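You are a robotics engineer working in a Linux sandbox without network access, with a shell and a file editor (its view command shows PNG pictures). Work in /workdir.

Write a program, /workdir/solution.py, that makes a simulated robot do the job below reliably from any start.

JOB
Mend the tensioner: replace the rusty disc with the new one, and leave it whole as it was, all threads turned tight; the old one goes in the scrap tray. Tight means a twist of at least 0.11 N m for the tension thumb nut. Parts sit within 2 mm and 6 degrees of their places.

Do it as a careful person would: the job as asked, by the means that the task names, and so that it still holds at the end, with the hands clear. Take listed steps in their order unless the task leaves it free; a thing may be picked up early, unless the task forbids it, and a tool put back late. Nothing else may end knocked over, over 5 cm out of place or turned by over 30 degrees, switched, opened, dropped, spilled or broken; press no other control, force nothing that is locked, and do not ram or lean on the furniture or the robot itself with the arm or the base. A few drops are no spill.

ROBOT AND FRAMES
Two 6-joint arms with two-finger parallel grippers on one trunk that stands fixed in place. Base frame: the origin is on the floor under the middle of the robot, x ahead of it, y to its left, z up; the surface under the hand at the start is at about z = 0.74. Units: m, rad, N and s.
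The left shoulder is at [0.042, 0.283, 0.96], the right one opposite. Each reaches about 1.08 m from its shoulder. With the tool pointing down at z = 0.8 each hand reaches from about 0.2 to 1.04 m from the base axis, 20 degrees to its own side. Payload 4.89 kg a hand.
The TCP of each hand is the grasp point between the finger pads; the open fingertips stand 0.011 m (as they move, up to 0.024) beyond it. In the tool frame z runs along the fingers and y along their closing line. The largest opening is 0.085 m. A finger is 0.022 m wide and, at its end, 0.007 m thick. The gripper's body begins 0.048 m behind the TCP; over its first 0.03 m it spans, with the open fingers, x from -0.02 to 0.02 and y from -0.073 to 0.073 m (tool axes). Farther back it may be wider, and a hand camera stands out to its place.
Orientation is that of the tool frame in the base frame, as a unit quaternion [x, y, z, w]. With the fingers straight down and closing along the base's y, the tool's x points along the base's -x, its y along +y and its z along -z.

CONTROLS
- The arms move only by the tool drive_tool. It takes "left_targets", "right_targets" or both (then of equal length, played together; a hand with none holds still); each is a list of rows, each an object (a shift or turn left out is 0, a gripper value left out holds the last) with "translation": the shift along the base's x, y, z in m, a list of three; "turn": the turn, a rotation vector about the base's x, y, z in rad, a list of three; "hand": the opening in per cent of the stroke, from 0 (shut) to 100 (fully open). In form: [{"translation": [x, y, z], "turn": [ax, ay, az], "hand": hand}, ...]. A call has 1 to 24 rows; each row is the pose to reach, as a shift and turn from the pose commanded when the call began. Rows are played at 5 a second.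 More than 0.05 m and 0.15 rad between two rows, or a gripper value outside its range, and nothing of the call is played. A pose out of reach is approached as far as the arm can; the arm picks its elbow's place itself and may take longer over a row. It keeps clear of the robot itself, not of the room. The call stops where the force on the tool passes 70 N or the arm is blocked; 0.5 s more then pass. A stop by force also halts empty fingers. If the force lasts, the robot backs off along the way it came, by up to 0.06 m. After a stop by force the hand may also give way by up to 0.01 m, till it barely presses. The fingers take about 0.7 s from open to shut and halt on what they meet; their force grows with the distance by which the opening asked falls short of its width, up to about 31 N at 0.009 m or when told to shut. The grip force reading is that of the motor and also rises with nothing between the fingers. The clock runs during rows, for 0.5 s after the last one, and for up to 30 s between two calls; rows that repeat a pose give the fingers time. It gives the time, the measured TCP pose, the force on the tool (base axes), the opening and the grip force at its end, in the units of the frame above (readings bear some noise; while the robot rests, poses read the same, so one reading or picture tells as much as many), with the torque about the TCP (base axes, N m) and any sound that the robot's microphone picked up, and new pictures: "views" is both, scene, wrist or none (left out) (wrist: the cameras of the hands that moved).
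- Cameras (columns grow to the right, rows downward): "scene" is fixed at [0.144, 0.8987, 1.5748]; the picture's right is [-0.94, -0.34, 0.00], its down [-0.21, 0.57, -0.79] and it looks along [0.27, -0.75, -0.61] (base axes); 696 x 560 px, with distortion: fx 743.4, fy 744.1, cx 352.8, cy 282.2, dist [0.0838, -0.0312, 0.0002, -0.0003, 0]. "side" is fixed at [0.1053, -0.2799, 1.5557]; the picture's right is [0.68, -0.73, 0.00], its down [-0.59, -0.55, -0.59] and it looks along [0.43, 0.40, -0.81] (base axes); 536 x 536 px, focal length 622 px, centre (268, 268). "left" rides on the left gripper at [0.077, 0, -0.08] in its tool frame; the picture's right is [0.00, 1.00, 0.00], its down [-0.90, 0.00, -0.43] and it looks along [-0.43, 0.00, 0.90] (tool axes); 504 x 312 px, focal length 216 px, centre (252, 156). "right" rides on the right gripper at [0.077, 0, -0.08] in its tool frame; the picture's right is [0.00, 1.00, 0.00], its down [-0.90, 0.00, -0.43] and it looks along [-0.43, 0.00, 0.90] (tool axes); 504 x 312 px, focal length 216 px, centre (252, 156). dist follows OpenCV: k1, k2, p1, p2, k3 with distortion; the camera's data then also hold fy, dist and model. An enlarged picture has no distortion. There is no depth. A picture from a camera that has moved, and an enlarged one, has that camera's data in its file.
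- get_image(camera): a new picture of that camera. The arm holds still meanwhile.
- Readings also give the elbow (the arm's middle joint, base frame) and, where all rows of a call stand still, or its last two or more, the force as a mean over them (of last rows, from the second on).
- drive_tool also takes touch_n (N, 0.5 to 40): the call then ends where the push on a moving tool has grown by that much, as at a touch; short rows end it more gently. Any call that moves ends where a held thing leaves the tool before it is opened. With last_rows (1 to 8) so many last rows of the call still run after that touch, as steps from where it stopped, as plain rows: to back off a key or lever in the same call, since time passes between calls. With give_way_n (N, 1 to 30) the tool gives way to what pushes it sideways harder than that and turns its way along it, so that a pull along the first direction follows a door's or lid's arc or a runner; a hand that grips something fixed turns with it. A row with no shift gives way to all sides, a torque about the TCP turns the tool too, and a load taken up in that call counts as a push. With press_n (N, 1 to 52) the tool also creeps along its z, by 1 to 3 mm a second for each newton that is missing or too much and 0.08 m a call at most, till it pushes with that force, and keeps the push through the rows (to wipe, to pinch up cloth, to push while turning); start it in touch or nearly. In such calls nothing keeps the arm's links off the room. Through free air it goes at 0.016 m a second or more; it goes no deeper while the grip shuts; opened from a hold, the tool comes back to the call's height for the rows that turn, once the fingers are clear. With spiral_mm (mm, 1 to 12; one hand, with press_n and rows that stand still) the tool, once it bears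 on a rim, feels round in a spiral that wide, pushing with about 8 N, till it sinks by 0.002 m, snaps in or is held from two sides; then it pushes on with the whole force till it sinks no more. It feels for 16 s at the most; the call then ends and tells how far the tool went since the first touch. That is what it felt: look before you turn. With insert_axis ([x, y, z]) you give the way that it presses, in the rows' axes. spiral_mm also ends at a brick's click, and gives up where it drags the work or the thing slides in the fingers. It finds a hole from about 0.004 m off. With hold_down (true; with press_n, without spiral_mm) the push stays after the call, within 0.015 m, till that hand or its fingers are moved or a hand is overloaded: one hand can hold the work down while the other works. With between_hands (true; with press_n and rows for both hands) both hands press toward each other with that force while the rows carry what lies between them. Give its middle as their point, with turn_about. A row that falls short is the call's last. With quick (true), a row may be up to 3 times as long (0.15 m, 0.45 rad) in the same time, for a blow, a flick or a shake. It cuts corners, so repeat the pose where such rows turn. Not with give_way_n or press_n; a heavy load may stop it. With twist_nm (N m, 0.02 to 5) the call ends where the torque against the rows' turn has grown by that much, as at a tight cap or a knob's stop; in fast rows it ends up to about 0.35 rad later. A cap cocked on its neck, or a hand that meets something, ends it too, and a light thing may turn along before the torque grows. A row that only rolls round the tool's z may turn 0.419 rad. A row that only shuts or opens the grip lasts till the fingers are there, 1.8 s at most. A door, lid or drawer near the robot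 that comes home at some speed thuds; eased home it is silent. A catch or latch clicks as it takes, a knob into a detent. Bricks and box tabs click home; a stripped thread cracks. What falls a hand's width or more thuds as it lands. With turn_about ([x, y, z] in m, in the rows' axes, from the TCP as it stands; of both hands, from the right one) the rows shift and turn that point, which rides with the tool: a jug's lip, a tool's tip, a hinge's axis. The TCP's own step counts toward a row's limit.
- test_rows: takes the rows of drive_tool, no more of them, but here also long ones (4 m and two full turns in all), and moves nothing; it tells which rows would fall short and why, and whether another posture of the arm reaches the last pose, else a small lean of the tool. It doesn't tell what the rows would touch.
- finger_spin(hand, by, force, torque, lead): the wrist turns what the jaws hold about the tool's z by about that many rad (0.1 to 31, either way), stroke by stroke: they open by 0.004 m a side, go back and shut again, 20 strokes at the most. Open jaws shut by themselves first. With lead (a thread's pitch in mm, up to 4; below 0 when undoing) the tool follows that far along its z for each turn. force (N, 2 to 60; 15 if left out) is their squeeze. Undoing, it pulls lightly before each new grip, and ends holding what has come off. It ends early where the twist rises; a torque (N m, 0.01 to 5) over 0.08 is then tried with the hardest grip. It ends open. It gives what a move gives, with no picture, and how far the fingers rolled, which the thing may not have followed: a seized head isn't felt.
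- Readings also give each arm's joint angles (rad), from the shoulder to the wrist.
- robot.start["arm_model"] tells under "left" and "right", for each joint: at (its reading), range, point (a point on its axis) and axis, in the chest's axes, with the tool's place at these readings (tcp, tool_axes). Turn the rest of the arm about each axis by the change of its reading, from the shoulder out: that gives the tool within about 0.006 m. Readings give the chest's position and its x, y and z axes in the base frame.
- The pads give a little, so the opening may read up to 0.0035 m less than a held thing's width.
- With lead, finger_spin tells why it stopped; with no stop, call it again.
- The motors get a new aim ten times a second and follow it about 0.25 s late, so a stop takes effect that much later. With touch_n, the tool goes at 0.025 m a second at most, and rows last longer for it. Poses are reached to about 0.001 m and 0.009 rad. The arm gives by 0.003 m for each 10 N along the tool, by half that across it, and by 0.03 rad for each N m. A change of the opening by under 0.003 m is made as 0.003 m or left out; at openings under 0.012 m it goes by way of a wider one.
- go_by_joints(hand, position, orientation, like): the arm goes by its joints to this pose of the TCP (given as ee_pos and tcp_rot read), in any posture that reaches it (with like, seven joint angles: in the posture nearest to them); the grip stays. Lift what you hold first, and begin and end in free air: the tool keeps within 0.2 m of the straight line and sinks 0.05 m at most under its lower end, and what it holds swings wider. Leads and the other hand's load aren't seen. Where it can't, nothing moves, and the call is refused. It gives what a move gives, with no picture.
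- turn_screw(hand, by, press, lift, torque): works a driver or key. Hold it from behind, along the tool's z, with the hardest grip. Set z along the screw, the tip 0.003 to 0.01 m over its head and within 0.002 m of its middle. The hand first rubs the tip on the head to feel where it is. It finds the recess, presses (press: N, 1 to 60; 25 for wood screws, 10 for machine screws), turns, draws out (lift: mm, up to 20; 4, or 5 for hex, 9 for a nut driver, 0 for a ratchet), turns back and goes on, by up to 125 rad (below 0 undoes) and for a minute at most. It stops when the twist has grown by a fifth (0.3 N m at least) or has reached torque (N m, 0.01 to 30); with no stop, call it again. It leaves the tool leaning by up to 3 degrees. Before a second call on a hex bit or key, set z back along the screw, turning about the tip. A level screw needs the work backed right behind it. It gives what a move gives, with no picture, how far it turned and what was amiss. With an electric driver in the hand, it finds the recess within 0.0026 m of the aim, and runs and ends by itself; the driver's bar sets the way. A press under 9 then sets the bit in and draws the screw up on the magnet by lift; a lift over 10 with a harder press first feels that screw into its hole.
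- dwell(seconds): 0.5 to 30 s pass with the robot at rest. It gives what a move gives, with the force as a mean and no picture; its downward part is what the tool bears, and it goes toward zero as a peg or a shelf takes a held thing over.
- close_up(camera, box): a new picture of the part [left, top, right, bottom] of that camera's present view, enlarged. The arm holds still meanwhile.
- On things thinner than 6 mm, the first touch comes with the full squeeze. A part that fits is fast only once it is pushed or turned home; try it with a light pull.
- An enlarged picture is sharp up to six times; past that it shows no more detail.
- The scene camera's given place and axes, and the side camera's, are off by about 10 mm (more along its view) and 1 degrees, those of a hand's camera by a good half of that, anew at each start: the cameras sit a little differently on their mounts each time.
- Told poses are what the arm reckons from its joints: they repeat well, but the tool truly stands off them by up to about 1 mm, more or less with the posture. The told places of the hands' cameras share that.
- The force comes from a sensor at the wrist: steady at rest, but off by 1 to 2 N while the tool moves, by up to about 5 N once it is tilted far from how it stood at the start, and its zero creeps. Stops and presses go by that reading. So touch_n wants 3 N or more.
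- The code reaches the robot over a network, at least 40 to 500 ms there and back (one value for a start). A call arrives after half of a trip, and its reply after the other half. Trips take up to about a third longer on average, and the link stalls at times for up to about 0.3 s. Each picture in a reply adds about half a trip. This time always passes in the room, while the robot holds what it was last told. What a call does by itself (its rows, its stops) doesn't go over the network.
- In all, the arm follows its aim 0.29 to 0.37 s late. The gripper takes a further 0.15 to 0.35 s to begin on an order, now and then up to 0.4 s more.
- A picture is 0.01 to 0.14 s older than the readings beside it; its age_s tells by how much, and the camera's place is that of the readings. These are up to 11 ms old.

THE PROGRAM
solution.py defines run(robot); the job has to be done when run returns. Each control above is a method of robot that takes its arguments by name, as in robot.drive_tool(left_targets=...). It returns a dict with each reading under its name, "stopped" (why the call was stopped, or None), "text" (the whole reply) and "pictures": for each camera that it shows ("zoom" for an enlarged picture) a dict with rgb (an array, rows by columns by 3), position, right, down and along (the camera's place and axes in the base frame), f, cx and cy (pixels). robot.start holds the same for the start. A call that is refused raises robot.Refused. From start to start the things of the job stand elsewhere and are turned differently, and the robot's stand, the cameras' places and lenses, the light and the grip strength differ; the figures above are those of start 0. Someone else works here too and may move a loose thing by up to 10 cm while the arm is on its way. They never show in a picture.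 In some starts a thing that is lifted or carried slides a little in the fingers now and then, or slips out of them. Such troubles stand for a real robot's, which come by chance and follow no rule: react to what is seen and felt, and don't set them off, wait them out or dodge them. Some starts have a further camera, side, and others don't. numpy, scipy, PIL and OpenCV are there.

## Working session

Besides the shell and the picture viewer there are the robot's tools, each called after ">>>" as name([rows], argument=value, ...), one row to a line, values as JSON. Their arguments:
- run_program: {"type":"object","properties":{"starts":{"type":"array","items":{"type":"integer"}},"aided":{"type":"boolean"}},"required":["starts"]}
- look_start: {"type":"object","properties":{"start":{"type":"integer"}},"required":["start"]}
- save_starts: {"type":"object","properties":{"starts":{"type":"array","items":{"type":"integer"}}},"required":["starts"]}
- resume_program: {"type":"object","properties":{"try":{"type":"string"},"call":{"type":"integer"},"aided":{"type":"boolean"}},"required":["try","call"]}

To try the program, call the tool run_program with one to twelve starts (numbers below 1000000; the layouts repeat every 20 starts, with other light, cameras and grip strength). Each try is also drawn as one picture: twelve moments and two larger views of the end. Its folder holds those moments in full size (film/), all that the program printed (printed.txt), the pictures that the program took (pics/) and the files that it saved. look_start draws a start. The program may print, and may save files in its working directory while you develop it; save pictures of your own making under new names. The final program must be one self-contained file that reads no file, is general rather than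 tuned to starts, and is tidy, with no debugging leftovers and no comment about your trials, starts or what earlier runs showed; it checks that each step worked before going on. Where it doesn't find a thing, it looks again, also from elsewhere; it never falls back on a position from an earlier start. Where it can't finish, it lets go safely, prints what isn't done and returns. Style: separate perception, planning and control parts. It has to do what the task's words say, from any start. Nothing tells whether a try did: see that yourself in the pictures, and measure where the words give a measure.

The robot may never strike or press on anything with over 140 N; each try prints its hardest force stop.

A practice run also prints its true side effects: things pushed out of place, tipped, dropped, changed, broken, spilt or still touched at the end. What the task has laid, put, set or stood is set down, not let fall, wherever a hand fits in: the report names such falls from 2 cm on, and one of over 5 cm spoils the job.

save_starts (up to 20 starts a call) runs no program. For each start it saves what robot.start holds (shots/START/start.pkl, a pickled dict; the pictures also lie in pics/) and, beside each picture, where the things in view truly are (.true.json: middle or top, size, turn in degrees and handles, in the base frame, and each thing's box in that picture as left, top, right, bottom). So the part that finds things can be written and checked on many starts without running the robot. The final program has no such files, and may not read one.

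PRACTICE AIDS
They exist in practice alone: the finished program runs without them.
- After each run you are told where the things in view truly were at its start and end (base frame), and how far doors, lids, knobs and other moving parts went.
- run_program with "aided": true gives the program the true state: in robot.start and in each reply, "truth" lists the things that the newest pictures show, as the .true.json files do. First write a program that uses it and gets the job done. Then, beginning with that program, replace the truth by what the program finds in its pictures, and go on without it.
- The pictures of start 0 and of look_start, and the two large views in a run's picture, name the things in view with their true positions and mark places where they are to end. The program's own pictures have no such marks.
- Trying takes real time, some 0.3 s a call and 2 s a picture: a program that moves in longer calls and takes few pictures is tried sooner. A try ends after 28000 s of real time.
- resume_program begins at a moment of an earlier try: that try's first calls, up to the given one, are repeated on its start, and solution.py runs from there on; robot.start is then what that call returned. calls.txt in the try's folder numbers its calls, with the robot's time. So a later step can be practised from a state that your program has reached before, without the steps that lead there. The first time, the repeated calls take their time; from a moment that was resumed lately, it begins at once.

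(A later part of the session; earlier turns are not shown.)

>>> run_program(starts=[3,4,5,6,7,8,9,10], aided=true)

```text
start 3: the program ran to its end; ended at 87 s after 64 calls; force stops 0; side effects: none; picture: runs/010_start3/film.png
truly, at the start (base frame, m): disc middle [0.513, 0.164, 0.764], turned -90.0 degrees; disc middle [0.565, 0.014, 0.783], turned -90.0 degrees; release washer middle [0.565, 0.014, 0.788], turned -90.0 degrees; tension spring middle [0.565, 0.014, 0.8], turned -90.0 degrees; disc middle [0.565, -0.054, 0.778], turned -90.0 degrees; disc middle [0.565, -0.054, 0.783], turned -90.0 degrees; release washer middle [0.565, -0.054, 0.788], turned -90.0 degrees; tension spring middle [0.565, -0.054, 0.8], turned -90.0 degrees; tension thumb nut middle [0.565, 0.014, 0.816], turned -90.0 degrees; tension thumb nut middle [0.565, -0.054, 0.816], turned -90.0 degrees; rusty disc middle [0.565, 0.014, 0.778], turned -90.0 degrees; scrap tray top [0.536, -0.223, 0.744], turned -75.0 degrees; die spring middle [0.605, -0.365, 0.762], turned -90.0 degrees; die spring middle [0.605, -0.43, 0.762], turned -90.0 degrees; eyelet anvil middle [0.51, -0.335, 0.76], turned -90.0 degrees; hook anvil middle [0.51, -0.375, 0.76], turned -90.0 degrees
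truly, at the end (base frame, m): disc middle [0.514, 0.255, 0.764], turned -81.0 degrees; disc middle [0.565, 0.014, 0.783], turned -90.0 degrees; release washer middle [0.565, 0.014, 0.788], turned -90.0 degrees; tension spring middle [0.565, 0.014, 0.8], turned -90.0 degrees; disc middle [0.565, -0.054, 0.778], turned -90.0 degrees; disc middle [0.565, -0.054, 0.783], turned -90.0 degrees; release washer middle [0.565, -0.054, 0.788], turned -90.0 degrees; tension spring middle [0.565, -0.054, 0.8], turned -90.0 degrees; tension thumb nut middle [0.565, 0.014, 0.816], turned -90.0 degrees; tension thumb nut middle [0.565, -0.054, 0.816], turned -90.0 degrees; rusty disc middle [0.565, 0.014, 0.778], turned -90.0 degrees; scrap tray top [0.536, -0.223, 0.744], turned -75.0 degrees; peg block middle [0.537, 0.209, 0.755], turned -90.0 degrees; eyelet anvil middle [0.51, -0.455, 0.76], turned -90.0 degrees; eyelet anvil middle [0.51, -0.415, 0.76], turned -90.0 degrees; hook anvil middle [0.51, -0.375, 0.76], turned -90.0 degrees
grip t 32.0 [0.5138, 0.1633, 0.7802] yaw -0.79 F [-0.6, -0.5, 0.2] Tz 0.02 w 0.0296  
    inhand new disc [ 1.2 -0.3 16.1] tilt 1 w 0.0296
    inhand new disc [ 0.9  0.1 16. ] tilt 1 w 0.0296
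    inhand new disc [ 1.2  0.4 15.9] tilt 0 w 0.0296
go t 42.0 [0.5603, 0.2091, 0.7799] yaw -0.78 F [0.1, -0.3, 0.6] Tz 0.02 w 0.0296 stopped in row 6 (left hand): the force on the tool changed by as much as was asked; the c 
   bottom 0.7617
grip t 52.9 [0.559, 0.2091, 0.7802] yaw -0.79 F [-0.5, 0.2, 0.4] Tz 0.02 w 0.0288  
    inhand new disc [-1.1 -0.6 15.9] tilt 1 w 0.0288
    inhand new disc [-0.2 -0.5 16.1] tilt 1 w 0.0288
    inhand new disc [-0.9  0.5 15.2] tilt 0 w 0.0288
go t 63.0 [0.5131, 0.2089, 0.7799] yaw -0.78 F [0.3, 0.1, 0.8] Tz 0.01 w 0.0288 stopped in row 7 (left hand): the force on the tool changed by as much as was asked; the c 
   bottom 0.7617
grip t 74.0 [0.514, 0.2092, 0.7801] yaw -0.79 F [-0.2, -0.3, 0.5] Tz 0.0 w 0.0283  
    inhand new disc [ 1.1 -0.  15.8] tilt 0 w 0.0283
    inhand new disc [-0.   0.5 16.2] tilt 0 w 0.0283
    inhand new disc [ 0.3  0.  15.6] tilt 1 w 0.0283
go t 84.2 [0.5145, 0.2548, 0.7798] yaw -0.78 F [-0.3, 0.2, 0.6] Tz 0.02 w 0.0283 stopped in row 6 (left hand): the force on the tool changed by as much as was asked; the c 
   bottom 0.7616
real 114.75880980491638

start 4: the program ran to its end; ended at 81 s after 64 calls; force stops 0; side effects: none; picture: runs/010_start4/film.png
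truly, at the start (base frame, m): disc middle [0.474, 0.185, 0.764], turned -73.0 degrees; disc middle [0.565, 0.064, 0.783], turned -90.0 degrees; release washer middle [0.565, 0.064, 0.788], turned -90.0 degrees; tension spring middle [0.565, 0.064, 0.8], turned -90.0 degrees; disc middle [0.565, -0.004, 0.778], turned -90.0 degrees; disc middle [0.565, -0.004, 0.783], turned -90.0 degrees; release washer middle [0.565, -0.004, 0.788], turned -90.0 degrees; tension spring middle [0.565, -0.004, 0.8], turned -90.0 degrees; tension thumb nut middle [0.565, 0.064, 0.816], turned -90.0 degrees; tension thumb nut middle [0.565, -0.004, 0.816], turned -90.0 degrees; rusty disc middle [0.565, 0.064, 0.778], turned -90.0 degrees; scrap tray top [0.448, -0.032, 0.744], turned -77.0 degrees; die spring middle [0.605, -0.315, 0.762], turned -90.0 degrees; eyelet anvil middle [0.51, -0.285, 0.76], turned -90.0 degrees; die spring middle [0.605, -0.38, 0.762], turned -90.0 degrees; hook anvil middle [0.51, -0.325, 0.76], turned -90.0 degrees
truly, at the end (base frame, m): disc middle [0.448, 0.273, 0.764], turned -71.0 degrees; disc middle [0.565, 0.064, 0.783], turned -90.0 degrees; release washer middle [0.565, 0.064, 0.788], turned -90.0 degrees; tension spring middle [0.565, 0.064, 0.8], turned -90.0 degrees; disc middle [0.565, -0.004, 0.778], turned -90.0 degrees; disc middle [0.565, -0.004, 0.783], turned -90.0 degrees; release washer middle [0.565, -0.004, 0.788], turned -90.0 degrees; tension spring middle [0.565, -0.004, 0.8], turned -90.0 degrees; tension thumb nut middle [0.565, 0.064, 0.816], turned -90.0 degrees; tension thumb nut middle [0.565, -0.004, 0.816], turned -90.0 degrees; rusty disc middle [0.565, 0.064, 0.778], turned -90.0 degrees; scrap tray top [0.448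, -0.032, 0.744], turned -77.0 degrees; peg block middle [0.483, 0.236, 0.755], turned -73.0 degrees; scrap tray middle [0.448, -0.032, 0.751], turned -77.0 degrees; leaflet middle [0.758, 0.123, 0.873], turned -90.0 degrees; eyelet anvil middle [0.51, -0.405, 0.76], turned -90.0 degrees
grip t 31.2 [0.475, 0.1843, 0.7803] yaw -0.49 F [0.0, 0.2, 0.8] Tz 0.02 w 0.0296  
    inhand new disc [ 1.5 -0.3 15.5] tilt 1 w 0.0296
    inhand new disc [ 0.9  0.1 15.5] tilt 1 w 0.0296
    inhand new disc [ 1.  -0.3 16. ] tilt 1 w 0.0296
go t 40.3 [0.5061, 0.2412, 0.78] yaw -0.49 F [-0.1, 0.2, 1.4] Tz 0.02 w 0.0296 stopped in row 7 (left hand): the force on the tool changed by as much as was asked; the c 
   bottom 0.7618
grip t 49.9 [0.5053, 0.2417, 0.7803] yaw -0.49 F [-0.3, 0.0, 0.5] Tz 0.0 w 0.0291  
    inhand new disc [ 0.4  0.2 16.1] tilt 0 w 0.0291
    inhand new disc [ 0.6  0.1 16.3] tilt 1 w 0.0291
    inhand new disc [-0.1 -0.2 16. ] tilt 1 w 0.0291
go t 59.2 [0.4611, 0.2284, 0.7802] yaw -0.49 F [0.2, 0.1, 0.9] Tz 0.0 w 0.0291 stopped in row 7 (left hand): the force on the tool changed by as much as was asked; the c 
   bottom 0.762
grip t 68.9 [0.4607, 0.2283, 0.7802] yaw -0.49 F [0.0, 0.5, 0.5] Tz 0.02 w 0.0291  
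    inhand new disc [ 0.1 -0.3 15.8] tilt 1 w 0.0291
    inhand new disc [-0.2  0.3 15.6] tilt 1 w 0.0291
    inhand new disc [-0.1  0.5 15.2] tilt 1 w 0.0291
go t 78.6 [0.4481, 0.2722, 0.7798] yaw -0.48 F [0.0, 0.4, 0.6] Tz 0.0 w 0.0291 stopped in row 7 (left hand): the force on the tool changed by as much as was asked; the c 
   bottom 0.7616
real 107.57653474807739

start 5: the program ran to its end; ended at 79 s after 64 calls; force stops 0; side effects: none; picture: runs/010_start5/film.png
truly, at the start (base frame, m): disc middle [0.416, 0.202, 0.764], turned -116.0 degrees; disc middle [0.565, 0.064, 0.783], turned -90.0 degrees; release washer middle [0.565, 0.064, 0.788], turned -90.0 degrees; tension spring middle [0.565, 0.064, 0.8], turned -90.0 degrees; disc middle [0.565, -0.004, 0.778], turned -90.0 degrees; disc middle [0.565, -0.004, 0.783], turned -90.0 degrees; release washer middle [0.565, -0.004, 0.788], turned -90.0 degrees; tension spring middle [0.565, -0.004, 0.8], turned -90.0 degrees; tension thumb nut middle [0.565, 0.064, 0.816], turned -90.0 degrees; tension thumb nut middle [0.565, -0.004, 0.816], turned -90.0 degrees; rusty disc middle [0.565, 0.064, 0.778], turned -90.0 degrees; scrap tray top [0.554, -0.149, 0.744], turned -55.0 degrees; peg block middle [0.457, 0.232, 0.755], turned -116.0 degrees; eyelet anvil middle [0.51, -0.285, 0.76], turned -90.0 degrees; scrap tray middle [0.554, -0.149, 0.751], turned -55.0 degrees; hook anvil middle [0.51, -0.325, 0.76], turned -90.0 degrees
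truly, at the end (base frame, m): disc middle [0.456, 0.283, 0.764], turned -118.0 degrees; disc middle [0.565, 0.064, 0.783], turned -90.0 degrees; release washer middle [0.565, 0.064, 0.788], turned -90.0 degrees; tension spring middle [0.565, 0.064, 0.8], turned -90.0 degrees; disc middle [0.565, -0.004, 0.778], turned -90.0 degrees; disc middle [0.565, -0.004, 0.783], turned -90.0 degrees; release washer middle [0.565, -0.004, 0.788], turned -90.0 degrees; tension spring middle [0.565, -0.004, 0.8], turned -90.0 degrees; tension thumb nut middle [0.565, 0.064, 0.816], turned -90.0 degrees; tension thumb nut middle [0.565, -0.004, 0.816], turned -90.0 degrees; rusty disc middle [0.565, 0.064, 0.778], turned -90.0 degrees; scrap tray top [0.554, -0.149, 0.744], turned -55.0 degrees; peg block middle [0.457, 0.232, 0.755], turned -116.0 degrees; eyelet anvil middle [0.51, -0.405, 0.76], turned -90.0 degrees; eyelet anvil middle [0.51, -0.365, 0.76], turned -90.0 degrees; hook anvil middle [0.51, -0.325, 0.76], turned -90.0 degrees
grip t 29.4 [0.4162, 0.201, 0.7803] yaw 0.33 F [0.6, -0.3, 0.3] Tz 0.01 w 0.0296  
    inhand new disc [ 0.  -0.1 16.1] tilt 1 w 0.0296
    inhand new disc [-0.3  0.6 15.6] tilt 1 w 0.0296
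    inhand new disc [ 0.5  0.1 16. ] tilt 1 w 0.0296
go t 38.8 [0.4778, 0.2221, 0.7803] yaw 0.33 F [1.0, -0.3, 1.2] Tz 0.0 w 0.0292 stopped in row 7 (left hand): the force on the tool changed by as much as was asked; the c 
   bottom 0.7621
grip t 48.0 [0.478, 0.2221, 0.7805] yaw 0.34 F [0.3, -0.4, 0.1] Tz 0.01 w 0.0292  
    inhand new disc [ 0.4  0.9 15.9] tilt 1 w 0.0292
    inhand new disc [-0.2  0.3 16.1] tilt 0 w 0.0292
    inhand new disc [-0.1 -0.1 16. ] tilt 1 w 0.0292
go t 57.2 [0.4363, 0.2423, 0.7802] yaw 0.33 F [0.7, -0.2, 0.6] Tz 0.01 w 0.0292 stopped in row 7 (left hand): the force on the tool changed by as much as was asked; the c 
   bottom 0.762
grip t 66.2 [0.4366, 0.2423, 0.7807] yaw 0.33 F [-0.2, 0.0, 0.0] Tz 0.02 w 0.0292  
    inhand new disc [ 0.1  0.5 17.1] tilt 1 w 0.0292
    inhand new disc [-0.1  0.4 16.9] tilt 1 w 0.0292
    inhand new disc [ 0.4  0.2 16.5] tilt 1 w 0.0292
go t 75.8 [0.4572, 0.2833, 0.7806] yaw 0.33 F [0.4, 0.2, -0.1] Tz 0.01 w 0.0292 stopped in row 7 (left hand): the force on the tool changed by as much as was asked; the c 
   bottom 0.7624
real 103.41198086738586

start 6: the program ran to its end; ended at 98 s after 64 calls; force stops 0; side effects: none; picture: runs/010_start6/film.png
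truly, at the start (base frame, m): disc middle [0.441, 0.159, 0.764], turned -105.0 degrees; disc middle [0.565, 0.064, 0.783], turned -90.0 degrees; release washer middle [0.565, 0.064, 0.788], turned -90.0 degrees; tension spring middle [0.565, 0.064, 0.8], turned -90.0 degrees; disc middle [0.565, -0.004, 0.778], turned -90.0 degrees; disc middle [0.565, -0.004, 0.783], turned -90.0 degrees; release washer middle [0.565, -0.004, 0.788], turned -90.0 degrees; tension spring middle [0.565, -0.004, 0.8], turned -90.0 degrees; tension thumb nut middle [0.565, 0.064, 0.816], turned -90.0 degrees; tension thumb nut middle [0.565, -0.004, 0.816], turned -90.0 degrees; rusty disc middle [0.565, 0.064, 0.778], turned -90.0 degrees; scrap tray top [0.471, -0.16, 0.744], turned -57.0 degrees; die spring middle [0.605, -0.315, 0.762], turned -90.0 degrees; eyelet anvil middle [0.51, -0.285, 0.76], turned -90.0 degrees; hook anvil middle [0.51, -0.325, 0.76], turned -90.0 degrees; die spring middle [0.605, -0.38, 0.762], turned -90.0 degrees
truly, at the end (base frame, m): disc middle [0.464, 0.245, 0.764], turned -114.0 degrees; disc middle [0.565, 0.064, 0.783], turned -90.0 degrees; release washer middle [0.565, 0.064, 0.788], turned -90.0 degrees; tension spring middle [0.565, 0.064, 0.8], turned -90.0 degrees; disc middle [0.565, -0.004, 0.778], turned -90.0 degrees; disc middle [0.565, -0.004, 0.783], turned -90.0 degrees; release washer middle [0.565, -0.004, 0.788], turned -90.0 degrees; tension spring middle [0.565, -0.004, 0.8], turned -90.0 degrees; tension thumb nut middle [0.565, 0.064, 0.816], turned -90.0 degrees; tension thumb nut middle [0.565, -0.004, 0.816], turned -90.0 degrees; rusty disc middle [0.565, 0.064, 0.778], turned -90.0 degrees; scrap tray top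 [0.471, -0.16, 0.744], turned -57.0 degrees; peg block middle [0.476, 0.196, 0.755], turned -105.0 degrees; eyelet anvil middle [0.51, -0.405, 0.76], turned -90.0 degrees; leaflet middle [0.816, 0.068, 0.873], turned -86.0 degrees; eyelet anvil middle [0.51, -0.365, 0.76], turned -90.0 degrees
grip t 36.7 [0.4411, 0.1576, 0.78] yaw 0.52 F [0.1, 0.6, 1.0] Tz 0.0 w 0.0297  
    inhand new disc [ 0.2 -0.7 16.3] tilt 0 w 0.0297
    inhand new disc [-0.1 -0.9 15.9] tilt 0 w 0.0297
    inhand new disc [-0.4 -0.7 16. ] tilt 0 w 0.0297
go t 48.1 [0.4977, 0.19, 0.78] yaw 0.52 F [0.3, 1.3, 1.5] Tz 0.02 w 0.0297 stopped in row 7 (left hand): the force on the tool changed by as much as was asked; the c 
   bottom 0.7618
grip t 60.1 [0.4982, 0.1897, 0.78] yaw 0.53 F [-0.4, 0.7, 0.4] Tz 0.01 w 0.0293  
    inhand new disc [ 0.5 -1.  15.8] tilt 1 w 0.0288
    inhand new disc [-0.6 -0.3 12.9] tilt 1 w 0.0284
    inhand new disc [-0.7 -0.6 11.1] tilt 1 w 0.0284
go t 71.3 [0.4542, 0.2021, 0.7834] yaw 0.52 F [0.3, 0.1, 1.1] Tz 0.01 w 0.0284 stopped in row 5 (left hand): the force on the tool changed by as much as was asked; the c 
   bottom 0.7652
grip t 83.4 [0.4539, 0.2025, 0.7803] yaw 0.52 F [0.5, 0.9, 0.6] Tz 0.01 w 0.0284  
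    inhand new disc [ 2.5 -0.9 15.9] tilt 1 w 0.0284
    inhand new disc [ 1.8 -0.8 16.1] tilt 1 w 0.0284
    inhand new disc [ 2.4 -0.4 16.2] tilt 1 w 0.0284
go t 95.3 [0.4657, 0.2463, 0.7799] yaw 0.52 F [-0.4, 0.3, 0.9] Tz 0.02 w 0.0284 stopped in row 6 (left hand): the force on the tool changed by as much as was asked; the c 
   bottom 0.7617
real 119.4848120212555

start 7: the program ran to its end; ended at 89 s after 64 calls; force stops 0; side effects: none; picture: runs/010_start7/film.png
truly, at the start (base frame, m): disc middle [0.532, 0.139, 0.764], turned -94.0 degrees; disc middle [0.565, 0.014, 0.783], turned -90.0 degrees; release washer middle [0.565, 0.014, 0.788], turned -90.0 degrees; tension spring middle [0.565, 0.014, 0.8], turned -90.0 degrees; disc middle [0.565, -0.054, 0.778], turned -90.0 degrees; disc middle [0.565, -0.054, 0.783], turned -90.0 degrees; release washer middle [0.565, -0.054, 0.788], turned -90.0 degrees; tension spring middle [0.565, -0.054, 0.8], turned -90.0 degrees; tension thumb nut middle [0.565, 0.014, 0.816], turned -90.0 degrees; tension thumb nut middle [0.565, -0.054, 0.816], turned -90.0 degrees; rusty disc middle [0.565, 0.014, 0.778], turned -90.0 degrees; scrap tray top [0.596, -0.182, 0.744], turned -77.0 degrees; peg block middle [0.559, 0.182, 0.755], turned -94.0 degrees; die spring middle [0.605, -0.365, 0.762], turned -90.0 degrees; eyelet anvil middle [0.51, -0.335, 0.76], turned -90.0 degrees; scrap tray middle [0.596, -0.182, 0.751], turned -77.0 degrees
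truly, at the end (base frame, m): disc middle [0.539, 0.228, 0.764], turned -102.0 degrees; disc middle [0.565, 0.014, 0.783], turned -90.0 degrees; release washer middle [0.565, 0.014, 0.788], turned -90.0 degrees; tension spring middle [0.565, 0.014, 0.8], turned -90.0 degrees; disc middle [0.565, -0.054, 0.778], turned -90.0 degrees; disc middle [0.565, -0.054, 0.783], turned -90.0 degrees; release washer middle [0.565, -0.054, 0.788], turned -90.0 degrees; tension spring middle [0.565, -0.054, 0.8], turned -90.0 degrees; tension thumb nut middle [0.565, 0.014, 0.816], turned -90.0 degrees; tension thumb nut middle [0.565, -0.054, 0.816], turned -90.0 degrees; rusty disc middle [0.565, 0.014, 0.778], turned -90.0 degrees; scrap tray top [0.596, -0.182, 0.744], turned -77.0 degrees; peg block middle [0.56, 0.181, 0.755], turned -93.0 degrees; eyelet anvil middle [0.51, -0.455, 0.76], turned -90.0 degrees; eyelet anvil middle [0.51, -0.415, 0.76], turned -90.0 degrees; leaflet middle [0.817, -0.046, 0.873], turned -91.0 degrees
grip t 32.9 [0.5327, 0.1378, 0.7801] yaw 0.72 F [0.9, 0.2, 0.2] Tz -0.01 w 0.0296  
    inhand new disc [ 0.1 -1.  16. ] tilt 0 w 0.0292
    inhand new disc [-0.2  0.3 16.2] tilt 0 w 0.0292
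    inhand new disc [-0.2 -0.8 15.9] tilt 0 w 0.0292
go t 43.2 [0.5824, 0.1806, 0.7802] yaw 0.71 F [0.7, -0.3, 1.3] Tz 0.0 w 0.0292 stopped in row 6 (left hand): the force on the tool changed by as much as was asked; the c 
   bottom 0.762
grip t 54.5 [0.5818, 0.1806, 0.78] yaw 0.74 F [0.3, -0.4, 0.8] Tz 0.02 w 0.0292  
    inhand new disc [-0.3 -0.1 15.3] tilt 1 w 0.0292
    inhand new disc [-0.3 -0.1 15.3] tilt 1 w 0.0292
    inhand new disc [-0.9 -0.3 15.9] tilt 1 w 0.0284
go t 64.7 [0.5364, 0.1831, 0.7797] yaw 0.73 F [1.0, 0.5, 2.2] Tz 0.02 w 0.0284 stopped in row 6 (left hand): the force on the tool changed by as much as was asked; the c 
   bottom 0.7615
grip t 75.7 [0.5374, 0.1837, 0.7804] yaw 0.73 F [0.4, 0.2, 1.3] Tz 0.01 w 0.0284  
    inhand new disc [ 1.  -0.4 15.8] tilt 1 w 0.0284
    inhand new disc [ 0.7  0.2 16.2] tilt 1 w 0.0284
    inhand new disc [ 1.1 -0.6 15.9] tilt 1 w 0.0284
go t 86.0 [0.5396, 0.2289, 0.7806] yaw 0.74 F [0.6, 0.2, 0.5] Tz 0.0 w 0.0284 stopped in row 7 (left hand): the force on the tool changed by as much as was asked; the c 
   bottom 0.7624
real 110.54489064216614

start 8: the program ran to its end; ended at 94 s after 64 calls; force stops 0; side effects: none; picture: runs/010_start8/film.png
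truly, at the start (base frame, m): disc middle [0.523, 0.211, 0.764], turned -102.0 degrees; disc middle [0.565, 0.064, 0.783], turned -90.0 degrees; release washer middle [0.565, 0.064, 0.788], turned -90.0 degrees; tension spring middle [0.565, 0.064, 0.8], turned -90.0 degrees; disc middle [0.565, -0.004, 0.778], turned -90.0 degrees; disc middle [0.565, -0.004, 0.783], turned -90.0 degrees; release washer middle [0.565, -0.004, 0.788], turned -90.0 degrees; tension spring middle [0.565, -0.004, 0.8], turned -90.0 degrees; tension thumb nut middle [0.565, 0.064, 0.816], turned -90.0 degrees; tension thumb nut middle [0.565, -0.004, 0.816], turned -90.0 degrees; rusty disc middle [0.565, 0.064, 0.778], turned -90.0 degrees; scrap tray top [0.596, -0.167, 0.744], turned -82.0 degrees; peg block middle [0.556, 0.249, 0.755], turned -102.0 degrees; eyelet anvil middle [0.51, -0.285, 0.76], turned -90.0 degrees; hook anvil middle [0.51, -0.325, 0.76], turned -90.0 degrees; scrap tray middle [0.596, -0.167, 0.751], turned -82.0 degrees
truly, at the end (base frame, m): disc middle [0.544, 0.299, 0.764], turned -104.0 degrees; disc middle [0.565, 0.064, 0.783], turned -90.0 degrees; release washer middle [0.565, 0.064, 0.788], turned -90.0 degrees; tension spring middle [0.565, 0.064, 0.8], turned -90.0 degrees; disc middle [0.565, -0.004, 0.778], turned -90.0 degrees; disc middle [0.565, -0.004, 0.783], turned -90.0 degrees; release washer middle [0.565, -0.004, 0.788], turned -90.0 degrees; tension spring middle [0.565, -0.004, 0.8], turned -90.0 degrees; tension thumb nut middle [0.565, 0.064, 0.816], turned -90.0 degrees; tension thumb nut middle [0.565, -0.004, 0.816], turned -90.0 degrees; rusty disc middle [0.565, 0.064, 0.778], turned -90.0 degrees; scrap tray top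 [0.596, -0.167, 0.744], turned -82.0 degrees; peg block middle [0.557, 0.25, 0.755], turned -102.0 degrees; eyelet anvil middle [0.51, -0.405, 0.76], turned -90.0 degrees; eyelet anvil middle [0.51, -0.365, 0.76], turned -90.0 degrees; hook anvil middle [0.51, -0.325, 0.76], turned -90.0 degrees
grip t 35.2 [0.5234, 0.2087, 0.7807] yaw 0.57 F [0.0, -0.2, 0.7] Tz 0.02 w 0.0292  
    inhand new disc [-0.4  0.1 15.9] tilt 0 w 0.0292
    inhand new disc [-0.1  0.2 16.3] tilt 0 w 0.0292
    inhand new disc [-0.3  0.7 16.5] tilt 1 w 0.0292
go t 46.0 [0.5787, 0.2444, 0.7807] yaw 0.57 F [0.1, 0.1, 0.8] Tz 0.0 w 0.0292 stopped in row 7 (left hand): the force on the tool changed by as much as was asked; the c 
   bottom 0.7625
grip t 57.6 [0.5785, 0.2447, 0.7805] yaw 0.57 F [0.1, 0.1, 0.6] Tz 0.01 w 0.0292  
    inhand new disc [-0.5  0.2 15.8] tilt 0 w 0.0292
    inhand new disc [-0.4  0.5 15.7] tilt 0 w 0.0292
    inhand new disc [-1.2  0.7 15.8] tilt 0 w 0.0292
go t 68.2 [0.5334, 0.2536, 0.7805] yaw 0.57 F [0.5, -0.2, 0.6] Tz -0.01 w 0.0292 stopped in row 7 (left hand): the force on the tool changed by as much as was asked; the c 
   bottom 0.7623
grip t 79.5 [0.5331, 0.2534, 0.7803] yaw 0.58 F [0.4, -0.2, 0.6] Tz 0.01 w 0.0292  
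    inhand new disc [-1.2  0.8 16. ] tilt 1 w 0.0292
    inhand new disc [-0.4  0.8 15.8] tilt 1 w 0.0292
    inhand new disc [-1.1 -0.4 15.6] tilt 0 w 0.0292
go t 90.4 [0.5433, 0.2986, 0.7802] yaw 0.57 F [0.5, 0.2, 1.2] Tz -0.02 w 0.0292 stopped in row 7 (left hand): the force on the tool changed by as much as was asked; the c 
   bottom 0.762
real 116.97261548042297

start 9: the program ran to its end; ended at 107 s after 64 calls; force stops 0; side effects: none; picture: runs/010_start9/film.png
truly, at the start (base frame, m): disc middle [0.458, 0.164, 0.764], turned -61.0 degrees; disc middle [0.565, 0.064, 0.783], turned -90.0 degrees; release washer middle [0.565, 0.064, 0.788], turned -90.0 degrees; tension spring middle [0.565, 0.064, 0.8], turned -90.0 degrees; disc middle [0.565, -0.004, 0.778], turned -90.0 degrees; disc middle [0.565, -0.004, 0.783], turned -90.0 degrees; release washer middle [0.565, -0.004, 0.788], turned -90.0 degrees; tension spring middle [0.565, -0.004, 0.8], turned -90.0 degrees; tension thumb nut middle [0.565, 0.064, 0.816], turned -90.0 degrees; tension thumb nut middle [0.565, -0.004, 0.816], turned -90.0 degrees; rusty disc middle [0.565, 0.064, 0.778], turned -90.0 degrees; scrap tray top [0.542, -0.161, 0.744], turned -86.0 degrees; leaflet middle [0.799, -0.059, 0.873], turned -76.0 degrees; die spring middle [0.605, -0.315, 0.762], turned -90.0 degrees; die spring middle [0.605, -0.38, 0.762], turned -90.0 degrees; scrap tray middle [0.542, -0.161, 0.751], turned -86.0 degrees
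truly, at the end (base frame, m): disc middle [0.414, 0.243, 0.764], turned -51.0 degrees; disc middle [0.565, 0.064, 0.783], turned -90.0 degrees; release washer middle [0.565, 0.064, 0.788], turned -90.0 degrees; tension spring middle [0.565, 0.064, 0.8], turned -90.0 degrees; disc middle [0.565, -0.004, 0.778], turned -90.0 degrees; disc middle [0.565, -0.004, 0.783], turned -90.0 degrees; release washer middle [0.565, -0.004, 0.788], turned -90.0 degrees; tension spring middle [0.565, -0.004, 0.8], turned -90.0 degrees; tension thumb nut middle [0.565, 0.064, 0.816], turned -90.0 degrees; tension thumb nut middle [0.565, -0.004, 0.816], turned -90.0 degrees; rusty disc middle [0.565, 0.064, 0.778], turned -90.0 degrees; scrap tray top [0.542, -0.161, 0.744], turned -86.0 degrees; peg block middle [0.456, 0.215, 0.755], turned -61.0 degrees; eyelet anvil middle [0.51, -0.405, 0.76], turned -90.0 degrees; eyelet anvil middle [0.51, -0.365, 0.76], turned -90.0 degrees; hook anvil middle [0.51, -0.325, 0.76], turned -90.0 degrees
grip t 40.7 [0.46, 0.1638, 0.7803] yaw -0.27 F [-0.3, -0.1, 0.3] Tz 0.01 w 0.0294  
    inhand new disc [ 2.  -1.  16.3] tilt 0 w 0.0294
    inhand new disc [ 2.4 -0.5 16.3] tilt 0 w 0.0294
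    inhand new disc [ 2.5 -0.9 15.7] tilt 0 w 0.0294
go t 52.6 [0.4784, 0.2262, 0.7873] yaw -0.28 F [-0.1, 0.2, -0.1] Tz -0.01 w 0.0294 stopped in row 4 (left hand): the force on the tool changed by as much as was asked; the c 
   bottom 0.7691
grip t 65.1 [0.4762, 0.2262, 0.7801] yaw -0.27 F [0.0, -0.1, 0.6] Tz 0.01 w 0.0285  
    inhand new disc [-0.4 -1.3 15.3] tilt 1 w 0.0285
    inhand new disc [-0.4 -1.  15.8] tilt 1 w 0.0285
    inhand new disc [ 0.2 -0.7 16. ] tilt 1 w 0.0285
go t 78.0 [0.4358, 0.2038, 0.7803] yaw -0.27 F [0.5, 0.5, 1.6] Tz 0.0 w 0.0285 stopped in row 7 (left hand): the force on the tool changed by as much as was asked; the c 
   bottom 0.7621
grip t 90.5 [0.4361, 0.2041, 0.7798] yaw -0.28 F [0.1, 0.2, 0.2] Tz 0.01 w 0.0285  
    inhand new disc [-0.1 -1.  15.1] tilt 1 w 0.0285
    inhand new disc [ 0.4 -1.1 15.5] tilt 1 w 0.0285
    inhand new disc [-0.5 -0.4 15.9] tilt 2 w 0.0285
go t 103.4 [0.4138, 0.2445, 0.7799] yaw -0.28 F [0.5, 0.2, 0.8] Tz 0.01 w 0.0285 stopped in row 7 (left hand): the force on the tool changed by as much as was asked; the c 
   bottom 0.7617
real 129.45103573799133

start 10: the program ran to its end; ended at 104 s after 64 calls; force stops 0; side effects: none; picture: runs/010_start10/film.png
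truly, at the start (base frame, m): disc middle [0.634, 0.199, 0.764], turned -56.0 degrees; disc middle [0.565, 0.064, 0.783], turned -90.0 degrees; release washer middle [0.565, 0.064, 0.788], turned -90.0 degrees; tension spring middle [0.565, 0.064, 0.8], turned -90.0 degrees; disc middle [0.565, -0.004, 0.778], turned -90.0 degrees; disc middle [0.565, -0.004, 0.783], turned -90.0 degrees; release washer middle [0.565, -0.004, 0.788], turned -90.0 degrees; tension spring middle [0.565, -0.004, 0.8], turned -90.0 degrees; tension thumb nut middle [0.565, 0.064, 0.816], turned -90.0 degrees; tension thumb nut middle [0.565, -0.004, 0.816], turned -90.0 degrees; rusty disc middle [0.565, 0.064, 0.778], turned -90.0 degrees; scrap tray top [0.42, -0.026, 0.744], turned 36.0 degrees; die spring middle [0.605, -0.315, 0.762], turned -90.0 degrees; leaflet middle [0.793, -0.108, 0.873], turned -91.0 degrees; die spring middle [0.605, -0.38, 0.762], turned -90.0 degrees; eyelet anvil middle [0.51, -0.285, 0.76], turned -90.0 degrees
truly, at the end (base frame, m): disc middle [0.582, 0.274, 0.764], turned -49.0 degrees; disc middle [0.565, 0.064, 0.783], turned -90.0 degrees; release washer middle [0.565, 0.064, 0.788], turned -90.0 degrees; tension spring middle [0.565, 0.064, 0.8], turned -90.0 degrees; disc middle [0.565, -0.004, 0.778], turned -90.0 degrees; disc middle [0.565, -0.004, 0.783], turned -90.0 degrees; release washer middle [0.565, -0.004, 0.788], turned -90.0 degrees; tension spring middle [0.565, -0.004, 0.8], turned -90.0 degrees; tension thumb nut middle [0.565, 0.064, 0.816], turned -90.0 degrees; tension thumb nut middle [0.565, -0.004, 0.816], turned -90.0 degrees; rusty disc middle [0.565, 0.064, 0.778], turned -90.0 degrees; scrap tray top [0.42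, -0.026, 0.744], turned 36.0 degrees; peg block middle [0.627, 0.249, 0.755], turned -56.0 degrees; scrap tray middle [0.42, -0.026, 0.751], turned 36.0 degrees; eyelet anvil middle [0.51, -0.405, 0.76], turned -90.0 degrees; eyelet anvil middle [0.51, -0.365, 0.76], turned -90.0 degrees
grip t 39.4 [0.6359, 0.1981, 0.7804] yaw -0.19 F [0.3, -0.4, 1.1] Tz 0.03 w 0.0296  
    inhand new disc [ 2.4 -0.7 16. ] tilt 0 w 0.0296
    inhand new disc [ 2.1 -0.7 16.2] tilt 0 w 0.0296
    inhand new disc [ 2.6 -0.6 16.4] tilt 0 w 0.0296
go t 51.3 [0.6485, 0.2616, 0.7879] yaw -0.19 F [0.3, -0.8, 0.1] Tz 0.0 w 0.0296 stopped in row 4 (left hand): the force on the tool changed by as much as was asked; the c 
   bottom 0.7697
grip t 63.2 [0.6466, 0.2617, 0.7806] yaw -0.19 F [0.0, -0.1, 0.4] Tz 0.03 w 0.0288  
    inhand new disc [ 0.2 -0.3 16.3] tilt 1 w 0.0288
    inhand new disc [-0.3  0.3 16.9] tilt 1 w 0.0288
    inhand new disc [-0.  -0.2 16.7] tilt 1 w 0.0288
go t 75.8 [0.6084, 0.2362, 0.7803] yaw -0.19 F [0.8, -0.3, 0.7] Tz 0.03 w 0.0288 stopped in row 6 (left hand): the force on the tool changed by as much as was asked; the c 
   bottom 0.7621
grip t 87.5 [0.6081, 0.2362, 0.78] yaw -0.19 F [0.0, -0.5, 0.5] Tz 0.03 w 0.0288  
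    inhand new disc [-0.5 -0.  16.5] tilt 1 w 0.0288
    inhand new disc [ 0.2 -0.9 16.2] tilt 1 w 0.0288
    inhand new disc [-0.1 -0.9 15.5] tilt 0 w 0.0288
go t 100.1 [0.5823, 0.2743, 0.7801] yaw -0.2 F [-0.2, -0.2, 0.9] Tz 0.02 w 0.0288 stopped in row 7 (left hand): the force on the tool changed by as much as was asked; the c 
   bottom 0.7619
real 121.23079228401184
```

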